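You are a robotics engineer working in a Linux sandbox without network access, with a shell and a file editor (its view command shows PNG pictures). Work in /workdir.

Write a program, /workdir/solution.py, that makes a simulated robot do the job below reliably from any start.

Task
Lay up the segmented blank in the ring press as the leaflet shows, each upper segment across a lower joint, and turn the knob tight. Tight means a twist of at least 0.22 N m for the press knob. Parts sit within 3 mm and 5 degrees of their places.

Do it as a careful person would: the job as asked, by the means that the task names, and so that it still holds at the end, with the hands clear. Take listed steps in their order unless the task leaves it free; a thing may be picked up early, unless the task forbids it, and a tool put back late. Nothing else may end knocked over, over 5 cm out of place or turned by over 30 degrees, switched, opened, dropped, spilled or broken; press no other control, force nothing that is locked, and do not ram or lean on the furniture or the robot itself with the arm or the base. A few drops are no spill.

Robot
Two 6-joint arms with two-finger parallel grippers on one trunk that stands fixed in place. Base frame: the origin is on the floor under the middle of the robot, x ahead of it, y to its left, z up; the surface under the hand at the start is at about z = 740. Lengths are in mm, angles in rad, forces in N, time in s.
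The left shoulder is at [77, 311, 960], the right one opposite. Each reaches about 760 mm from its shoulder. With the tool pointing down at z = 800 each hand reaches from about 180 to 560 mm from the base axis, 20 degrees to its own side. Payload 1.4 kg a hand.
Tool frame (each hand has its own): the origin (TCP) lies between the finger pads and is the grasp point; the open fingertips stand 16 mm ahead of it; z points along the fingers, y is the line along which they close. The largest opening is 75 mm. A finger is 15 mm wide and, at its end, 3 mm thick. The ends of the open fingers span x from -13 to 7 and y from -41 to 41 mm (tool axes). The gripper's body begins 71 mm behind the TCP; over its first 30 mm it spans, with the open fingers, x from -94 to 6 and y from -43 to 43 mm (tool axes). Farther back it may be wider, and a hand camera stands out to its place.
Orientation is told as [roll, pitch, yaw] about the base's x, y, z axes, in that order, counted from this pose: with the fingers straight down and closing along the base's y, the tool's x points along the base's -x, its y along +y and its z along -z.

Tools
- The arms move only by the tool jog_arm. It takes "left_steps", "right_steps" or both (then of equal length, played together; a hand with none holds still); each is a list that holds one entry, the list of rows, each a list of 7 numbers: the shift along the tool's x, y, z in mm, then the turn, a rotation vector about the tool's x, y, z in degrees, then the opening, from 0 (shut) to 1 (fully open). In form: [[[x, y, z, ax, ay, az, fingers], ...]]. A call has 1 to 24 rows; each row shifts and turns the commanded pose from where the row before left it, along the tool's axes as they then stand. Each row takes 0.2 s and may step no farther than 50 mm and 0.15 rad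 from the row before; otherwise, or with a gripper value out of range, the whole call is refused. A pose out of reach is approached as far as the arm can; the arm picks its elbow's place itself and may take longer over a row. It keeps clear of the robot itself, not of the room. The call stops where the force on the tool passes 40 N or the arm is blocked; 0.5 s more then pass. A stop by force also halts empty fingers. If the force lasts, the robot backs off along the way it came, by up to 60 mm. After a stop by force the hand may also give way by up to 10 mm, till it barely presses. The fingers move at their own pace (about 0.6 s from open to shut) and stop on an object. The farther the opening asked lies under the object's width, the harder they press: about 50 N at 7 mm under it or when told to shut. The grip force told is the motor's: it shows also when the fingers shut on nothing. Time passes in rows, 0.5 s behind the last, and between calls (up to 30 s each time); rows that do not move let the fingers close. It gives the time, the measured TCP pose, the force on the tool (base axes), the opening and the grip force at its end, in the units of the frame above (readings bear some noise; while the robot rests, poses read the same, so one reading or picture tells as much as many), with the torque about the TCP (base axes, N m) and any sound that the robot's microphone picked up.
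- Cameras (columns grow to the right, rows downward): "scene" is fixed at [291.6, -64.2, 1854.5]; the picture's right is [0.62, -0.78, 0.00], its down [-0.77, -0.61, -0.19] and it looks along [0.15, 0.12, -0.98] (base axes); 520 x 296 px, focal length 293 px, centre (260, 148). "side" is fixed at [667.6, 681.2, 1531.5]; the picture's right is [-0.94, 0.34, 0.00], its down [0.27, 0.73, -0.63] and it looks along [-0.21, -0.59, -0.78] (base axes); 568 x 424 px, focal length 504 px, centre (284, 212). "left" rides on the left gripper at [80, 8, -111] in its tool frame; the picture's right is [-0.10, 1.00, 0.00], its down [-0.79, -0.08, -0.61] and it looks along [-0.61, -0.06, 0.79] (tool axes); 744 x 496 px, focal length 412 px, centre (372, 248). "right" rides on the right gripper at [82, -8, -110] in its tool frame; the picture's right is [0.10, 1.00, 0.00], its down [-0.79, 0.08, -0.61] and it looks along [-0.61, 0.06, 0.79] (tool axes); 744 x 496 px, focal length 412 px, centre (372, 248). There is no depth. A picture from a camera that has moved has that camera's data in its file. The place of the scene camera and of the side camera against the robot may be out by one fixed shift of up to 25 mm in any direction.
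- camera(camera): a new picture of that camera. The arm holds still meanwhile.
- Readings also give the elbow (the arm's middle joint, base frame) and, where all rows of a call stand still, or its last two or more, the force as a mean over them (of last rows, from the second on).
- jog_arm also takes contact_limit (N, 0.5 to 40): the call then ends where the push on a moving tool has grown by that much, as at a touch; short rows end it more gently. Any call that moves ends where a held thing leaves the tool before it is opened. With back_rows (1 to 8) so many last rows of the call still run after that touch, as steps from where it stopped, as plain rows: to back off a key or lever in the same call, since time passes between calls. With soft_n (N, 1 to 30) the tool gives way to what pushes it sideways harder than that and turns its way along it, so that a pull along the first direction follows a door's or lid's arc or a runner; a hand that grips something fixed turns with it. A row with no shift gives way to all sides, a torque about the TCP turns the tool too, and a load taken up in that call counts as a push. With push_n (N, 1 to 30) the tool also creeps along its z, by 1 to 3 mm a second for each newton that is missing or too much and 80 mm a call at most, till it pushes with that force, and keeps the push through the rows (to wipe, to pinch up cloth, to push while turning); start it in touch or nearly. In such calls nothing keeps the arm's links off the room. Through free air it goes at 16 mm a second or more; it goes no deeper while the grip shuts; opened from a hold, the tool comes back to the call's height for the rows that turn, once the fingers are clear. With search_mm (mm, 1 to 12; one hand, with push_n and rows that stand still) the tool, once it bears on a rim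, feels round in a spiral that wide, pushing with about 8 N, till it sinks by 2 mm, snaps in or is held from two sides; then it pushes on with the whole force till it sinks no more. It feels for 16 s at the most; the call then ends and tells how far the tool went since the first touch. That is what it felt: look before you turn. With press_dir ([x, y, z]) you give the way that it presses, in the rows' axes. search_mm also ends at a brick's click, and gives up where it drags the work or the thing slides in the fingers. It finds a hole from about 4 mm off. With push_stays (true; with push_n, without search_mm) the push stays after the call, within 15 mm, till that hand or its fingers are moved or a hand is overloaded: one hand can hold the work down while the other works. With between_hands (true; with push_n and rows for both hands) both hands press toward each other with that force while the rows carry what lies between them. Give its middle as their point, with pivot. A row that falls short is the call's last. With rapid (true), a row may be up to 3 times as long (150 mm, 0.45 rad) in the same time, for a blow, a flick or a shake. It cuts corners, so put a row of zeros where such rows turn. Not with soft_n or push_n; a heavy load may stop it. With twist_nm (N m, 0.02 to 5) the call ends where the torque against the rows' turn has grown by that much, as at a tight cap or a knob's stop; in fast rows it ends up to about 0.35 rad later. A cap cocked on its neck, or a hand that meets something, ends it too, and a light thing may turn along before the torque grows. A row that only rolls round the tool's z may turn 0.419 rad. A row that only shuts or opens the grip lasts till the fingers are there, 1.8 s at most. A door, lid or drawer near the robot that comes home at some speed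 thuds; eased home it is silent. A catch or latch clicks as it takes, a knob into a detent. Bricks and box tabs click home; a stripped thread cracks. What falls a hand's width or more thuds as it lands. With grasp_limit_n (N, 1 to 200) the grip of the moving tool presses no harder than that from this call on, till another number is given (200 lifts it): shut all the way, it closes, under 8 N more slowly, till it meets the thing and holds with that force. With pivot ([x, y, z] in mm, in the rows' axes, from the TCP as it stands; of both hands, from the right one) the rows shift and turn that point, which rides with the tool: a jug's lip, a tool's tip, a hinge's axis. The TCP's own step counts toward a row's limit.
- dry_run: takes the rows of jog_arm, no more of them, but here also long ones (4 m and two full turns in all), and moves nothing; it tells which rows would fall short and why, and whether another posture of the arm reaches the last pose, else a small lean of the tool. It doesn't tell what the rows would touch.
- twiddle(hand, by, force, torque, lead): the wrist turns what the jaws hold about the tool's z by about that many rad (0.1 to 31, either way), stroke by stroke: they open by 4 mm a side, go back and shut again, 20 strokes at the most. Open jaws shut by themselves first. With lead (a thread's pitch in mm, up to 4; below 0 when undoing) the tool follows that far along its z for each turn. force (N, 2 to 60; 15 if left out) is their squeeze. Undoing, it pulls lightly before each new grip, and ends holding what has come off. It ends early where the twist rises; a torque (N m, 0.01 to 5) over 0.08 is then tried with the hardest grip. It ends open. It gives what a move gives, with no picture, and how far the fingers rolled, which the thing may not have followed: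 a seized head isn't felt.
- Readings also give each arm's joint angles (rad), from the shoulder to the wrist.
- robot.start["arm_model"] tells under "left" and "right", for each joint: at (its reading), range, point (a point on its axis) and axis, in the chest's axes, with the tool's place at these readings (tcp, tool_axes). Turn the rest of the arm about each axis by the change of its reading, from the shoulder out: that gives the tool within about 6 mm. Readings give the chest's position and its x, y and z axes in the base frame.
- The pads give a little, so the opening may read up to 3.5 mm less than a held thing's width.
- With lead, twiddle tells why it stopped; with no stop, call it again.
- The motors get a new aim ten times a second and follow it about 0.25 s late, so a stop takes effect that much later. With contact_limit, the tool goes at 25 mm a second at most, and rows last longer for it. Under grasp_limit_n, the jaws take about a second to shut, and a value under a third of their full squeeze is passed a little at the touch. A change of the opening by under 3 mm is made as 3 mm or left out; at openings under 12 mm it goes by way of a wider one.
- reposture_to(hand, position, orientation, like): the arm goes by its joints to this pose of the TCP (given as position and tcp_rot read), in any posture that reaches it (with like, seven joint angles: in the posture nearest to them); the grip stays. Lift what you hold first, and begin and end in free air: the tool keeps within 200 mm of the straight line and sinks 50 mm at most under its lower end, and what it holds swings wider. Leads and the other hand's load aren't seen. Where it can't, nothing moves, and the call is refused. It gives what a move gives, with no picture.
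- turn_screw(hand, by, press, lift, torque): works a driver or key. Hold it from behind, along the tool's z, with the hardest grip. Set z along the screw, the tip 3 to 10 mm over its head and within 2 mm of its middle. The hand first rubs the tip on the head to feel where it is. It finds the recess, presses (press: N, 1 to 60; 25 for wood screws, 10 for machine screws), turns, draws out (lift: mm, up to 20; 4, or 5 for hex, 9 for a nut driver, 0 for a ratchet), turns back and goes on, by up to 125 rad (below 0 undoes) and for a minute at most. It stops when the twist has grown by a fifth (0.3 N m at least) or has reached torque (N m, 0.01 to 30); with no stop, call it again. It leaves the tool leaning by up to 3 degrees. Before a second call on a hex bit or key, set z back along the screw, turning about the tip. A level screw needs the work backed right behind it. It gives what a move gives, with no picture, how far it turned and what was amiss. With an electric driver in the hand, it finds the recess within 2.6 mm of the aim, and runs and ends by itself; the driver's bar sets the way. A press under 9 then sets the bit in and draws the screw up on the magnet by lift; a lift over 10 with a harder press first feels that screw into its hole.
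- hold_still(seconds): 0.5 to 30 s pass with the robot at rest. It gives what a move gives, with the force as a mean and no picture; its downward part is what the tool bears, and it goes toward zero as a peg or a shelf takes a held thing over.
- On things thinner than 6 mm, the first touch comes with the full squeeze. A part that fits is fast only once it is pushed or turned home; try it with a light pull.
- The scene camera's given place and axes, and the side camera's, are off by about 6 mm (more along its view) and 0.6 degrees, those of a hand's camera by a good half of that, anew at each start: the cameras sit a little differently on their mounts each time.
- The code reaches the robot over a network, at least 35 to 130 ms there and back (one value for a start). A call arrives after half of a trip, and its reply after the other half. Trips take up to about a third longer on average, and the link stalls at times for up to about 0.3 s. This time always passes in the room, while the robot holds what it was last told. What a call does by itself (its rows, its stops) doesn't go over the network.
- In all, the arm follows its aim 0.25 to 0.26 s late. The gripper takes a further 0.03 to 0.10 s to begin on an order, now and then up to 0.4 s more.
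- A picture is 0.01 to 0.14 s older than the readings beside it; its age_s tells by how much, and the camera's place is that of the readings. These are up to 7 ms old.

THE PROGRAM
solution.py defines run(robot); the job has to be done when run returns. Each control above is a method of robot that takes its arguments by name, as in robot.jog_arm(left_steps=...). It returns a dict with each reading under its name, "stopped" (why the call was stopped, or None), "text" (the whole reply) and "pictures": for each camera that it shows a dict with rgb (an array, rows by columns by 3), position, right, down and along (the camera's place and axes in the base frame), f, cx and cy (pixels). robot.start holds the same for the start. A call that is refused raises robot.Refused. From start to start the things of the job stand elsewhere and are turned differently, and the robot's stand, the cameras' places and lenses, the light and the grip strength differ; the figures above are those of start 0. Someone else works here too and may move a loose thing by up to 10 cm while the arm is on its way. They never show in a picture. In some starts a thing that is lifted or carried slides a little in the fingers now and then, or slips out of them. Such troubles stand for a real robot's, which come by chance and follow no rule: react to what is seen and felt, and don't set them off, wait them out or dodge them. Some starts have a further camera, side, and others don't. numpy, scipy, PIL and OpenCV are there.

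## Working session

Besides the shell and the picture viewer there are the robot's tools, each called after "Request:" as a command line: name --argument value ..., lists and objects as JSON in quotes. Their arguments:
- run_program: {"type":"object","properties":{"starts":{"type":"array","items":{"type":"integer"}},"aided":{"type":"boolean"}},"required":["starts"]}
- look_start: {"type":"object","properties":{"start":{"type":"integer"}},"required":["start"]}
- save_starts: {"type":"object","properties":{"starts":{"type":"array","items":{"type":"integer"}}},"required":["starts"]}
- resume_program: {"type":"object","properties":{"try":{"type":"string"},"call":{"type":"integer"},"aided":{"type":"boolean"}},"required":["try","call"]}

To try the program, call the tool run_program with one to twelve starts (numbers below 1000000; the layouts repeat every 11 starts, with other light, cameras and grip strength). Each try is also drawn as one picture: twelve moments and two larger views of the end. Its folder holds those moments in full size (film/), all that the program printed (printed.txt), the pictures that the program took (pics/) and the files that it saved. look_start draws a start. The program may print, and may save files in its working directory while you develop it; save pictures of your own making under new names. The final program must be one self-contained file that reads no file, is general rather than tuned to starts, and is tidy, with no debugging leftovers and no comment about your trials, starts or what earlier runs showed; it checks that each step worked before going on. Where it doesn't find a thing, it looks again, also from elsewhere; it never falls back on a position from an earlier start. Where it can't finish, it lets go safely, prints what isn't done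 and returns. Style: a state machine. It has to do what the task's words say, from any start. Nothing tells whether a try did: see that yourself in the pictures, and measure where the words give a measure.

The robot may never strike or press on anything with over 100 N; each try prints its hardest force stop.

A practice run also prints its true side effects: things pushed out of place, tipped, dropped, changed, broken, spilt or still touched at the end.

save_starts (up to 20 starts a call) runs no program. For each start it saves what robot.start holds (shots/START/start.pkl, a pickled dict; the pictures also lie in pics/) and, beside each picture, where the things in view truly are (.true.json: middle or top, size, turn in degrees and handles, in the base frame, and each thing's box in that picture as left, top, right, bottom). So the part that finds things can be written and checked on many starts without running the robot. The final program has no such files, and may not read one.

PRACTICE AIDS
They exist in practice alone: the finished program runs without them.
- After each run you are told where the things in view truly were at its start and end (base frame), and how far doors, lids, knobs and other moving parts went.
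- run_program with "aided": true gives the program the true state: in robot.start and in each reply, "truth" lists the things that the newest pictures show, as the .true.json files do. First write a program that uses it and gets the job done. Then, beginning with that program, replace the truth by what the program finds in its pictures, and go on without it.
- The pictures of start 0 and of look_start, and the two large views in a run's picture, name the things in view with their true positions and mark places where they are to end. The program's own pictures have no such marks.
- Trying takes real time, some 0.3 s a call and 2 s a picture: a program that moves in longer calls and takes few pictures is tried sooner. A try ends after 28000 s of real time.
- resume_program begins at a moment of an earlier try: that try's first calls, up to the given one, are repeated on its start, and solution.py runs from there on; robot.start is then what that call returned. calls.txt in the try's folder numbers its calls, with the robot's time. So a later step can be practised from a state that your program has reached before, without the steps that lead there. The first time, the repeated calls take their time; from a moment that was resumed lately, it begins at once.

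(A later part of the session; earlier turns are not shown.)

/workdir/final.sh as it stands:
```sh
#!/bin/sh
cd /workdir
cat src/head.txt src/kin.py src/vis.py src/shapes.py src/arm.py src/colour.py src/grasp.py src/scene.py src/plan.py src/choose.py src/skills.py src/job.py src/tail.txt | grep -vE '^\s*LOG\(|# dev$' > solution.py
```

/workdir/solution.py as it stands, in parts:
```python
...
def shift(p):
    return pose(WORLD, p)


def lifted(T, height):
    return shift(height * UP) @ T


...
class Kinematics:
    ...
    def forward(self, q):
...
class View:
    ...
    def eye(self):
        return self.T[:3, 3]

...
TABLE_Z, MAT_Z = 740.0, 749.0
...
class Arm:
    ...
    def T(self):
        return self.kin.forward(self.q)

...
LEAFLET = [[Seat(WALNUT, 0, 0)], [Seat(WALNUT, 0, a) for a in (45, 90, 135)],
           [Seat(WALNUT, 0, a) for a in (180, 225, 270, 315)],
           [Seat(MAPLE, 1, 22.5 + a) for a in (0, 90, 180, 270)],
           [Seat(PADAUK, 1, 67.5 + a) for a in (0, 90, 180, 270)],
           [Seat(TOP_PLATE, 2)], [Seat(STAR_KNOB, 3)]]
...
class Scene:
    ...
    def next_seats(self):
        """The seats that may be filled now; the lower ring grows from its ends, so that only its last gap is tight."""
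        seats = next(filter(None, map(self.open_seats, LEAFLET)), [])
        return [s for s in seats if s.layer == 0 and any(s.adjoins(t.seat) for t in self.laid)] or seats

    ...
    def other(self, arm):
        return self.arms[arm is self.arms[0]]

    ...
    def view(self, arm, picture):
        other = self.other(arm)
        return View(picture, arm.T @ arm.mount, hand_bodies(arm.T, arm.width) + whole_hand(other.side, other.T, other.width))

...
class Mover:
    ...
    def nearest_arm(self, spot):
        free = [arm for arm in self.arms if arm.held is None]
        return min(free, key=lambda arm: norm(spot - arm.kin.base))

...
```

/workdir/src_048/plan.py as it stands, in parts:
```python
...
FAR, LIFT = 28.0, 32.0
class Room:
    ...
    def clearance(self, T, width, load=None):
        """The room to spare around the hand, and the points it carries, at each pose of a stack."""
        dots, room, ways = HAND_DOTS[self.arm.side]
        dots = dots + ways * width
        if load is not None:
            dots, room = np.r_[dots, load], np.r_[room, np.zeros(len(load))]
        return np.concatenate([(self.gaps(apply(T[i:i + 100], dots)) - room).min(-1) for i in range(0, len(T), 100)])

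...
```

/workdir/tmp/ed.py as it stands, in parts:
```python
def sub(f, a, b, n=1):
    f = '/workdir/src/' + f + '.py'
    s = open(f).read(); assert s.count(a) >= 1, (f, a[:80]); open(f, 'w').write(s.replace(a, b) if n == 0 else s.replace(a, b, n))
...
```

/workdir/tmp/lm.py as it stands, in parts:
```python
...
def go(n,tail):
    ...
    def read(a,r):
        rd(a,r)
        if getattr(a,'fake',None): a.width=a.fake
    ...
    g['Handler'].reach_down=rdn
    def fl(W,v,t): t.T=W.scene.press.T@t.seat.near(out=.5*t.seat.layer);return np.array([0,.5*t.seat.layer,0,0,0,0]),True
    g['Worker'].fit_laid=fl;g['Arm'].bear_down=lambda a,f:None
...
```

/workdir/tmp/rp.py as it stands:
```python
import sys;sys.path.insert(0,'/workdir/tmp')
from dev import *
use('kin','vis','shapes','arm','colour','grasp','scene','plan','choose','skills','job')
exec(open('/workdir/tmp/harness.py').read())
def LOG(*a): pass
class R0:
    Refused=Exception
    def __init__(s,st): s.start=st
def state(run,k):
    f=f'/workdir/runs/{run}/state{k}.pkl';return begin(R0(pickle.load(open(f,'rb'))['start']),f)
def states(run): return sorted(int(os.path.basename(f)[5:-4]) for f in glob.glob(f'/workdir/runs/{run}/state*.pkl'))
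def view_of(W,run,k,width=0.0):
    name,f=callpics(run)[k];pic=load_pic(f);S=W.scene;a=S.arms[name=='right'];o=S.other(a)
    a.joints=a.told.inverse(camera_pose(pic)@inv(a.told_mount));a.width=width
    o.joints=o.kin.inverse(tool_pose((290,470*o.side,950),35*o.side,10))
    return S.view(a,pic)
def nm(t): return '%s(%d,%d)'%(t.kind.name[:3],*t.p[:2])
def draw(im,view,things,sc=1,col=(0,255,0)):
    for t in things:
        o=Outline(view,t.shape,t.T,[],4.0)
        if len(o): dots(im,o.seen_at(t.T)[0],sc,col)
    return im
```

```bash
cd /workdir; python3 - <<'E'
s=open('tmp/lm.py').read()
s=s.replace("def fl(W,v,t): t.T=","g['Scene'].bare=lambda *a:False\n    def fl(W,v,t): t.trust=.9;t.T=")
open('tmp/lm.py','w').write(s)
E
./build.sh tmp/harness.py; cd tmp; (python3 lm.py 1 2>&1 | tail -5) & (python3 lm.py 8 2>&1 | tail -5) & wait; cd ..; sed -n 525,580p src/skills.py; cat src/job.py
```

```text
mock 1 t 1007 calls 467 pics 184 cpu 21
mock 8 t 1119 calls 512 pics 197 cpu 29
        else:
            self.hold_at(arm, seat.near(up=up), (0.8, 0.65, 2.0, 2.5, 1.5, 1.3), self.sight_over_press)
            LOG("rel", difference(scene.press.T @ seat.T, thing.T))
            self.let_go(arm)
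            thing.seat, thing.T = seat, scene.press.T @ seat.T
            self.leave(arm, thing, *self.sight_laid(arm, thing))

    def inspect(self, layer):
        """Looks at a layer with both cameras and tells whether all of it sits; if not, frees the seats that need work."""
        scene, views = self.scene, []
        for arm in sorted(self.arms, key=lambda arm: arm not in self.busy):
            view, before = self.look_at(arm, scene.press.p + 30 * UP, 245, steepest=20, opening=Arm.OPEN), scene.press.T
            if view is not None and self.sees_press(view, 12):
                for earlier in views:
                    earlier.move(scene.press.T @ inv(before))
                views.append(view)
        if not views:
            raise Trouble("the press is not to be seen")
        things, colours = [t for t in scene.laid if t.seat.layer == layer], [scene.colours(view) for view in views]
        views[-1].companions = views[:-1]

        def fault(thing):
            offset, flat = self.fit_laid(views[-1], thing)
            LOG("insp", SEATS.index(thing.seat), offset, flat)
            limits = np.array([2.5, 2.5, 3.5 * DEG])
            if layer:
                limits = np.array([2.6 if len(things) > 4 else 2.0, 1.2, 3 * DEG])
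                limits += min(thing.failures, 2) * np.array([0.1, 0.4, 0.5 * DEG])
            return (np.abs(offset[[0, 1, 5]] - (self.ALONG * layer, self.OUT * layer, 0)) / limits).max() + 2 * (not flat)

        faults = [fault(thing) for thing in things]
        gone = [t for t in things if layer and (t.trust < 0.5 - 0.04 * self.losses or scene.bare(colours, t.seat))]
        if gone:
            LOG("GONE", *[SEATS.index(t.seat) for t in gone])
            self.losses += 1
            scene.lose(gone)
            self.look_over_press(arm)
            return False
        worst = things[np.argmax(faults)]
        if max(faults) > 1:
            LOG("UNSEATED", SEATS.index(worst.seat), max(faults))
            worst.seat, worst.failures = None, worst.failures + 1
        return max(faults) <= 1

    def sight_from_aside(self, arm, view=None):
        """Places the press against the held thing as the other arm's camera sees the two."""
        scene, thing = self.scene, arm.held
        view = view or scene.look(scene.other(arm))
        thing.T = expected = arm.T @ arm.in_hand
        guesses = [shift(unit(thing.p - view.eye) * depth) @ expected for depth in (0, -6, 6, -12, 12)]
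        fit = search(view, thing.shape, guesses, int(16 * view.scale_at(thing.p)), (12, 12, 8, 4, 4, 0.1), keep=5)
        LOG("held", view, thing, fit)
        if fit.quality < 0.5:
            raise Trouble(f"the {thing.kind.name} is not to be seen over the rod")
        thing.T = fit.T
        scene.move_press(fit.T @ inv(expected) @ scene.press.T)


# --------------------------------------------------------------------------- the job

class Job:
    """The state machine: each state does its part and returns the next state, or None at the end."""
    MOST_STATES, MOST_FAILURES, MOST_SEARCHES = 500, 12, 27

    def __init__(self, worker):
        self.worker, self.scene = worker, worker.scene
        self.planner = Planner(self.scene)
        self.transfer, self.press_goal, self.hooked = None, None, None
        self.inspected, self.disturbed = set(), False
        self.tight, self.undone = False, "the work took too many steps"
        self.calibrations = self.searches = self.troubles_in_a_row = 0
        self.spot = np.array([570, 0, MAT_Z])

    def run(self, state):
        for _ in range(self.MOST_STATES):
            if state is None:
                break
            try:
                LOG("state", state.__name__)
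                state = state()
                self.troubles_in_a_row = 0
            except (Trouble, ValueError, cv2.error) as trouble:
                LOG("TROUBLE", trouble)
                self.troubles_in_a_row += 1
                harmless = isinstance(trouble, Misjudged) and all(arm.held is None for arm in self.scene.arms)
                state = self.think_again if harmless else self.recover
                state = state if self.troubles_in_a_row < 6 else self.give_up(trouble)
            if STOP(self): break  # dev
        self.finish()

    def give_up(self, why):
        self.undone = why

    def calibrate(self):
        self.calibrations += 1
        if self.worker.calibrate() or self.calibrations > 3:
            return self.survey if self.scene.press is not None else self.give_up("the press was not found")
        return self.calibrate

    def survey(self):
        self.worker.survey()
        LOG("FOUND", len(self.scene.things), [k.name for k in self.scene.missing()])
        return self.choose

    def search(self):
        """Looks on the press, or where the table has been seen least."""
        self.searches += 1
        if self.searches > self.MOST_SEARCHES // 3:
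            self.scene.maybe_askew.update(PARTS)
        if self.searches % 3 == 0:
            self.worker.look_over_press(self.scene.arms[self.searches % 2])
        else:
            self.worker.look_over(self.scene.least_seen(self.spot), vary=1.0)
        LOG("SEARCH", [k.name for k in self.scene.missing()])
        return self.choose

    def choose(self):
        """Decides what has to be done next."""
        save(self.worker, self)  # dev
        scene, planner = self.scene, self.planner
        self.transfer, seats = None, scene.next_seats()
        if not seats:
            return self.tighten
        for thing in [scene.press, *scene.things]:
            if thing.failures > self.MOST_FAILURES:
                return self.give_up(f"the {thing.kind.name} could not be handled")
        kind = seats[0].kind
        things = [t for t in scene.loose if t.kind is kind]
        if not scene.missing():
            self.searches = 0
        elif self.searches < (self.MOST_SEARCHES // 3 if things else self.MOST_SEARCHES):
            return self.search
        if not things:
            return self.give_up(f"no further {kind.name} was found")
        if scene.strays:
            stray = max(scene.strays, key=lambda t: t.p[2] - 5 * t.failures)
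            return self.bring([stray], scene.seats_for(stray, seats))
        begun = any(t.kind is kind for t in scene.laid)
        if kind in (MAPLE, PADAUK, TOP_PLATE) and kind not in self.inspected and (self.disturbed or not begun):
            return self.inspect
        if self.press_goal is None and planner.press_ease(scene.press.T[None])[0] < 15 - 2 * scene.press.failures:
            self.press_goal = planner.working_pose()
        if self.press_goal is not None:
            blockers = planner.blockers(self.press_goal)
            return self.shift_aside(blockers[0]) if blockers else self.draw_press
        for thing in scene.loose:
            if thing.failures < self.MOST_FAILURES / 2 and (not thing.upright or planner.handiness(thing) < 0.3):
                return self.shift_aside(thing)
        return self.bring(things, seats)

    def bring(self, things, seats):
        """Has one of the things laid in one of the seats, or else put where it can be taken from."""
        ready = [t for t in things if seats and t.kind is seats[0].kind and t.upright]
        self.transfer = self.planner.direct(ready, seats) if ready else None
        if self.transfer is not None:
            return self.nudge if self.only_off_centre(self.transfer.thing, self.transfer.seat) else self.pick
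        return self.shift_aside(min(things, key=lambda t: norm(t.p - self.scene.press.p) + 100 * t.failures))

    def only_off_centre(self, thing, seat):
        """Whether an upper segment lies so nearly on its seat that it need not be lifted."""
        offset = np.abs(difference(self.scene.press.T @ seat.T, thing.T))
        return seat.layer == 1 and thing.failures < 3 and (offset < (2, 6, 2.5, 5 * DEG, 5 * DEG, 12 * DEG)).all()

    def staging(self, thing, begun=None):
        scene = self.scene
        seats = next(step for step in [scene.next_seats(), *map(scene.open_seats, LEAFLET)] if step and step[0].kind is thing.kind)
        return self.planner.staging(thing, seats, scene.press.T if self.press_goal is None else self.press_goal, begun)

    def shift_aside(self, thing):
        """Has the thing put on a free spot, or raked if it cannot be grasped."""
        thing.failures += 0.5
        self.transfer = self.staging(thing)
        if self.transfer is not None:
            return self.pick
        self.transfer, self.spot = Transfer(thing), thing.p
        if thing in self.scene.strays and self.scene.press.failures < self.MOST_FAILURES / 3:
            self.scene.press.failures += 1
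            raise Trouble(f"the {thing.kind.name} on the press cannot be grasped")
        return self.take_hook if self.scene.behind_mat(thing.p) else self.rake

    def take_hook(self):
        """Takes up the plate as a hook for a thing behind the mat's edge, which fingers would only ride over."""
        self.hooked = self.transfer.thing
        plate = next((t for t in self.scene.loose if t.kind is TOP_PLATE and t is not self.hooked), None)
        transfer = plate and self.planner.hook(plate, self.hooked)
        if transfer is None:
            return self.shift_aside(plate) if plate and plate.failures < self.hooked.failures / 2 + 1 else self.rake
        self.transfer, self.spot = transfer, plate.p
        self.worker.pick(transfer.arm, plate, transfer.grasp)
        return self.hook

    def hook(self):
        arm, self.spot = self.transfer.arm, self.hooked.p
        LOG("HOOK", arm.name, self.transfer.grasp, self.spot)
        self.worker.rake(self.hooked, arm, self.transfer.T @ inv(arm.in_hand), self.planner.HOOK_STROKE)
        self.spot = self.hooked.p
        return self.put_back

    def pick(self):
        transfer = self.transfer
        self.spot = transfer.thing.p
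        LOG("pick", transfer.thing.kind.name[:3], transfer.thing.p.round(), transfer.arm.name, transfer.grasp, transfer.seat and SEATS.index(transfer.seat))
        self.worker.pick(transfer.arm, transfer.thing, transfer.grasp)
        if transfer.seat is None:
            return self.put_down
        return {TOP_PLATE: self.lay_plate, STAR_KNOB: self.start_knob}.get(transfer.thing.kind, self.lay_segment)

    def put_down(self):
        transfer = self.transfer
        self.spot, goal = transfer.T[:3, 3], transfer.T @ transfer.grasps.T[transfer.grasp]
        if transfer.T[2, 2] > 0.8:
            self.worker.put_down(transfer.arm, goal, transfer.T @ transfer.in_stance)
        else:
            self.worker.tip_over(transfer.arm, goal, transfer.T[:3, 2])
            self.worker.look_over(self.spot, 40)
            LOG("TIPPED", *[(t.p - self.spot, round(tilt_of(t.T) / DEG)) for t in self.scene.loose if norm(t.p - self.spot) < 60])
        LOG("STAGED", transfer.thing.kind.name[:3], transfer.thing.p.round())
        return self.choose

    def lay_segment(self):
        self.inspected.clear()
        self.spot = self.scene.press.p
        self.worker.lay_segment(self.transfer.arm, self.transfer.seat)
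        return self.choose

    def nudge(self):
        transfer, self.spot = self.transfer, self.scene.press.p
        self.inspected.clear()
        self.worker.nudge(transfer.arm, transfer.thing, transfer.grasp, transfer.seat)
        return self.choose

    def inspect(self):
        """Checks the segments before another sort goes on them, and after any trouble."""
        self.transfer, self.spot = None, self.scene.press.p
        if self.worker.inspect(max(t.seat.layer for t in self.scene.laid)):
            self.inspected.add(self.scene.next_seats()[0].kind)
            self.disturbed = False
        return self.choose

    def lay_plate(self):
        arm, seat = self.transfer.arm, self.transfer.seat
        self.spot = self.scene.press.p
        self.worker.lay_plate(arm, seat, self.planner.best_turn(arm, seat))
        return self.choose

    def start_knob(self):
        arm, seat = self.transfer.arm, self.transfer.seat
        start, length, _ = self.planner.swing(arm, inv(arm.in_hand), seat.travel + 22)
        if not length:
            raise Trouble("the knob is held in a way that does not reach the rod")
        self.spot = self.scene.press.p
        self.worker.start_knob(arm, seat, start, length)
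        return self.choose

    def tighten(self):
        knob = self.scene.the(STAR_KNOB)
        self.transfer, self.spot = Transfer(knob), self.scene.press.p
        arm, G, start, length = self.planner.knob_stroke()
        prop = self.planner.prop(arm, G, start, length) if length else None
        if prop is None or knob.failures > self.MOST_FAILURES:
            return self.give_up("the knob could not be turned")
        PROBE(self, "before")  # dev
        self.worker.tighten(arm, G, start, length, prop)
        self.tight = True
        LOG("TIGHT", self.worker.turned)
        PROBE(self, "after")  # dev
        return None

    def rake(self):
        thing = self.transfer.thing
        plan = self.planner.rake(thing)
        if plan is None:
            raise Trouble(f"the {thing.kind.name} is out of reach")
        before = thing.p  # dev
        LOG("RAKE", thing.kind.name[:3], thing.p.round(), round(tilt_of(thing.T) / DEG), plan[0].name, plan[2][:2].round(), round(tilt_of(plan[1]) / DEG))
        self.worker.rake(thing, *plan)
        self.worker.look_over(thing.p, 30, vary=0.5)
        LOG("  NOW", *[(t.p - before, round(tilt_of(t.T) / DEG)) for t in self.scene.loose if t.kind is thing.kind and norm(t.p - thing.p) < 80])
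        return self.choose

    def draw_press(self):
        self.transfer, self.press_goal = self.planner.rod_grasp(self.press_goal), None
        self.spot = self.scene.press.p
        self.scene.press.failures += 1
        if self.transfer is None:
            raise Trouble("the press is out of reach")
        self.worker.draw_press(self.transfer.arm, self.transfer.grasp, self.transfer.T)
        return self.choose

    def think_again(self):
        self.transfer.thing.failures += 0.5
        return self.choose

    def recover(self):
        """After any trouble: frees the hands and looks again at the press and at the place of the trouble."""
        scene, worker, transfer = self.scene, self.worker, self.transfer
        if scene.press is None:
            return self.calibrate
        if transfer is not None:
            transfer.thing.failures += 1
        for arm in scene.arms:
            if arm.held is not None and arm.width < 12:
                LOG("LOST", arm.held.kind.name)
                scene.lose([arm.held])
                self.spot, arm.held = arm.T[:3, 3] * (1, 1, 0) + MAT_Z * UP, None
            worker.clear(arm)
        return self.look_again if all(arm.held is None for arm in scene.arms) else self.put_back

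    def put_back(self):
        transfer, spot = self.transfer, self.spot
        if self.staging(transfer.thing, transfer) is None:
            transfer.T = transfer.origin
        self.put_down()
        self.spot = spot
        return self.look_again

    def look_again(self):
        scene = self.scene
        self.transfer, self.searches, self.disturbed = None, 0, True
        self.inspected.clear()
        scene.forget(scene.strays)
        if norm((self.spot - scene.press.p)[:2]) > 90:
            self.worker.look_over(self.spot, 35, vary=1.0)
        self.worker.look_over_press(scene.arms[self.worker.random.integers(2)])
        return self.choose

    def finish(self):
        """Takes the hands away, empty, and tells what is not done."""
        for arm in self.scene.arms:
            try:
                self.worker.clear(arm)
                if arm.held is not None:
                    self.worker.set_aside(arm)
                self.worker.park(arm)
            except Trouble as trouble:
                print(f"The {arm.name} hand is not clear: {trouble}.")
        if not self.tight:
            left = [seat.kind.name for step in LEAFLET for seat in self.scene.open_seats(step)]
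            print(f"Not done: {self.undone}. Not laid: {', '.join(left) or 'nothing'}. The knob is not known to be tight.")
```

```bash
cd /workdir; ./final.sh; python3 tmp/unused.py; python3 -m pyflakes solution.py 2>&1 | head; cat src/head.txt src/tail.txt; sed -e "s/^    L0=g\['LOG'\].*$//" -e "s/^    g\['save'\].*$//" tmp/lm.py > tmp/lmf.py; cd tmp; (python3 lmf.py 1 2>&1 | tail -5) & (python3 lmf.py 8 2>&1 | tail -5) & wait; cd ..; wc solution.py; awk 'length>130' solution.py | wc -l; grep -n "LOG\|PROBE\|STOP(\|# dev\|open(" solution.py
```

```text
python3.13: No module named pyflakes
"""Lays up the segmented blank in the ring press and turns the knob tight.

Everything is found with the hand cameras, by fitting the outlines of the known shapes to their pictures.
The class Job is the state machine:

    calibrate -> survey -> choose -> search | inspect | draw_press | rake | take_hook -> hook | nudge
                                   | pick -> put_down | lay_segment | lay_plate | start_knob
                                   | tighten -> finish

Each step is checked by sight or by the fingers and leads back to choose; trouble leads there through recover.
Lengths are in mm, and poses are 4 x 4 matrices in the base frame unless another frame is named.
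"""


def run(robot):
    worker = Worker(robot)
    for arm in worker.arms:
        arm.mount = find_mount(arm, robot.start["pictures"][arm.name]).T
    job = Job(worker)
    job.run(job.calibrate)
mock 1 t 1007 calls 467 pics 184 cpu 20
mock 8 t 1119 calls 512 pics 197 cpu 28
  2787  17373 142384 solution.py
8
```

```bash
cd /workdir; ls runs | tail -15; d=$(ls -d runs/*048* | head -1); echo $d; grep -h -B1 " insp " $(ls runs/*048*/printed.txt runs/*048*/*/printed.txt 2>/dev/null) | head -12; ls -t tmp/*.py | head -8
```

```text
045_start63
046_start63
047_start63
048_start100
048_start101
048_start102
048_start103
048_start104
048_start105
048_start106
048_start107
048_start108
048_start109
048_start110
048_start118
runs/048_start100
tmp/lmf.py
tmp/lm.py
tmp/unused.py
tmp/e51.py
tmp/e50.py
tmp/c49.py
tmp/e49.py
tmp/c48.py
```

```bash
cd /workdir; cat tmp/c49.py | head -50; awk 'length>130 {print FILENAME": "FNR": "$0}' src/{kin,vis,shapes,arm,colour,grasp,scene,plan,choose,skills,job}.py | grep -v "LOG("; grep -n "#" solution.py | grep -v "^.*# ------" | head -60
```

```text
from rp import *
import re
if sys.argv[1]=='w':
  for run in sys.argv[2:]:
    L=open(f'/workdir/runs/{run}/log.txt').read(); cp=callpics(run)
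    k=int(re.findall(r'\[(\d+) \d+s\] state inspect',L)[0])
    W=state(run,k);S=W.scene;cols=[]
    for c in [c for c in sorted(cp) if c>k][:2]:
        v=view_of(W,run,c,75.0);b=S.press.T
        if not W.sees_press(v,12): continue
        for e in cols: e.view.move(S.press.T@inv(b))
        cols.append(S.colours(v))
    out=[]
    for t in S.laid:
        top,hits=apply(S.press.T@t.seat.T,np.mgrid[-14:15:7,-7:8:7,THICK/2:THICK:THICK].reshape(3,-1).T),[]
        for c in cols:
            u,v=np.round(c.view.project(top[c.view.sees(top,[S.press.body])])).astype(int).T;hits+=c.masks['walnut'][v,u].tolist()
        out.append('%d/%d%s'%(sum(hits),len(hits),'!'*bool(S.bare(cols,t.seat))))
    print(run,*out,flush=True)
else:
  run='048_start102'
  for k,c in ((698,698),(724,724),(749,749),(776,776),(803,803),(849,852),(849,855)):
    W=state(run,k);S=W.scene;v=view_of(W,run,c,75.0);ok=W.sees_press(v,12);m=[t for t in S.laid if SEATS.index(t.seat)==12][0];seat=m.seat
    col=S.colours(v);bare=S.bare([col],seat);off,flat=W.fit_laid(v,m,0.48)
    S.maybe_askew|=set(PARTS);S.lose([m]);S.take_stock(v);how='stock'
    if MAPLE in S.missing():
        t=S.detect_askew(col,MAPLE);how='askew'
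    else: t=[t for t in S.loose if t.kind is MAPLE][0]
    print(c,ok,'bare',bare,'fit',np.r_[off[:3],off[3:]/DEG],flat,how,t and (np.r_[difference(S.press.T@seat.T,t.T)[:3],difference(S.press.T@seat.T,t.T)[3:]/DEG],t.p,round(t.trust,2)),flush=True)
src/scene.py: 341:             guesses = [shift(rise * (T[:3, 3] - view.eye) / (T[2, 3] - view.eye[2])) @ T for T in poses for rise in (-12, 0, 14, 30)]
src/plan.py: 66:         return np.clip(self.clearance(np.array([lifted(T, height) for height in (0, LIFT / 2, LIFT)]), opening).min() / enough, 0, 1)
src/plan.py: 110:             if self.clearance(self.arm.kin.forward(qs[1:]), 0.0)[0] > 9 and self.clearance(self.arm.kin.forward(qs[1:]), width)[0] > 5:
src/choose.py: 100:         """A pose, in the press's frame, in which the other hand's shut fingers rest on the plate, clear of the arm's strokes; or None."""
src/skills.py: 7:     PRESS_VIEWS = ((330, 0, 15, 0), (300, 35, 35, 20), (240, 0, 60, -30), (300, -35, 35, 30), (360, -15, 45, -35), (250, 15, 45, 0))
src/skills.py: 85:         for arm, views in ((first, self.PRESS_VIEWS[:-1]), (scene.other(first), self.PRESS_VIEWS), (first, self.PRESS_VIEWS[-1:])):
src/skills.py: 99:             ys = [y for y in scene.home[1, 3] + np.array([-360, -130, 130, 360]) if self.nearest_arm(np.array([500, y, MAT_Z])) is arm]
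src/job.py: 110:         seats = next(step for step in [scene.next_seats(), *map(scene.open_seats, LEAFLET)] if step and step[0].kind is thing.kind)
393:        profile = 5.2 * np.sqrt(level) * (profile / level) ** 2.1  # The lens blurs light, not its code values.
592:    # What the readings miss: six joint offsets and the wrist's sag (degrees), and the shift of the arm's base (mm).
595:    # Per joint: the lead that overcomes friction in a steady move, and the threshold, gain
596:    # and scatter of its answer to a pulse of one row.
961:# The leaflet's steps; angles count anticlockwise from the side of the press that is farthest from the robot.
1349:# Furniture: the robot's own bench in the base frame; mat, leaflet stand, boards and cloth around the press's home.
2113:    # Where an upper segment is aimed (mm along the ring and outwards from its seat): turning the knob drags
2114:    # the ring a little clockwise, and the segments need some play between them.
2116:    # How far (degrees from the rod's end) the knob runs before it nears the hub, and before it can get tight.
```

```bash
cd /workdir/tmp; python3 - <<'E'
from ed import *
sub('scene',"guesses = [shift(rise * (T[:3, 3] - view.eye) / (T[2, 3] - view.eye[2])) @ T for T in poses for rise in (-12, 0, 14, 30)]",
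 "guesses = [shift(rise * (T[:3, 3] - view.eye) / (T[2, 3] - view.eye[2])) @ T\n                       for T in poses for rise in (-12, 0, 14, 30)]")
sub('plan',"        return np.clip(self.clearance(np.array([lifted(T, height) for height in (0, LIFT / 2, LIFT)]), opening).min() / enough, 0, 1)",
 "        way_down = np.array([lifted(T, height) for height in (0, LIFT / 2, LIFT)])\n        return np.clip(self.clearance(way_down, opening).min() / enough, 0, 1)")
sub('plan',"            if self.clearance(self.arm.kin.forward(qs[1:]), 0.0)[0] > 9 and self.clearance(self.arm.kin.forward(qs[1:]), width)[0] > 5:",
 "            path = self.arm.kin.forward(qs[1:])\n            if self.clearance(path, 0.0)[0] > 9 and self.clearance(path, width)[0] > 5:")
sub('choose',"A pose, in the press's frame, in which the other hand's shut fingers rest on the plate, clear of the arm's strokes; or None.",
 "A pose (press's frame) in which the other hand's shut fingers rest on the plate, clear of the strokes; or None.")
sub('skills',"(300, -35, 35, 30), (360, -15, 45, -35), (250, 15, 45, 0))","(300, -35, 35, 30),\n                   (360, -15, 45, -35), (250, 15, 45, 0))")
sub('skills',"        for arm, views in ((first, self.PRESS_VIEWS[:-1]), (scene.other(first), self.PRESS_VIEWS), (first, self.PRESS_VIEWS[-1:])):",
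 "        for arm, views in ((first, self.PRESS_VIEWS[:-1]), (scene.other(first), self.PRESS_VIEWS),\n                           (first, self.PRESS_VIEWS[-1:])):")
sub('skills',"            ys = [y for y in scene.home[1, 3] + np.array([-360, -130, 130, 360]) if self.nearest_arm(np.array([500, y, MAT_Z])) is arm]",
 "            ys = [y for y in scene.home[1, 3] + np.array([-360, -130, 130, 360])\n                  if self.nearest_arm(np.array([500, y, MAT_Z])) is arm]")
sub('job',"        seats = next(step for step in [scene.next_seats(), *map(scene.open_seats, LEAFLET)] if step and step[0].kind is thing.kind)",
 "        steps = [scene.next_seats(), *map(scene.open_seats, LEAFLET)]\n        seats = next(step for step in steps if step and step[0].kind is thing.kind)")
E
cd ..; sed -n 100,118p src/plan.py; ./final.sh; python3 tmp/unused.py; cd tmp; (python3 lmf.py 1 2>&1 | tail -5) & (python3 lmf.py 8 2>&1 | tail -5) & wait; cd ..; cp solution.py sol_final.py; rm -rf src_final; cp -r src src_final
```

```text
            best = max(best, (2 * min(safety, 0) + min(comfort, 0), safety, knots[1:]), key=lambda entry: entry[0])
            if best[0] >= 0:
                break
        if best[1] < -6:
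            raise Trouble(f"no free way for the {self.arm.name} arm")
        return best[2]

    def way_out(self, width):
        """Joint waypoints straight up to where the fingers may open or shut."""
        for height in range(int(LIFT), 130, 10):
            qs = np.array([self.raised(self.arm.q, h) for h in (height / 3, height)])
            path = self.arm.kin.forward(qs[1:])
            if self.clearance(path, 0.0)[0] > 9 and self.clearance(path, width)[0] > 5:
                break
        return qs

    def viewpoint(self, spot, distance, turn, steepest, spin, opening):
        """Joints with which the camera looks down on the spot from that far, or None; turn is off the arm's line."""
        arm = self.arm
mock 1 t 1007 calls 467 pics 184 cpu 21
mock 8 t 1119 calls 512 pics 197 cpu 29
```

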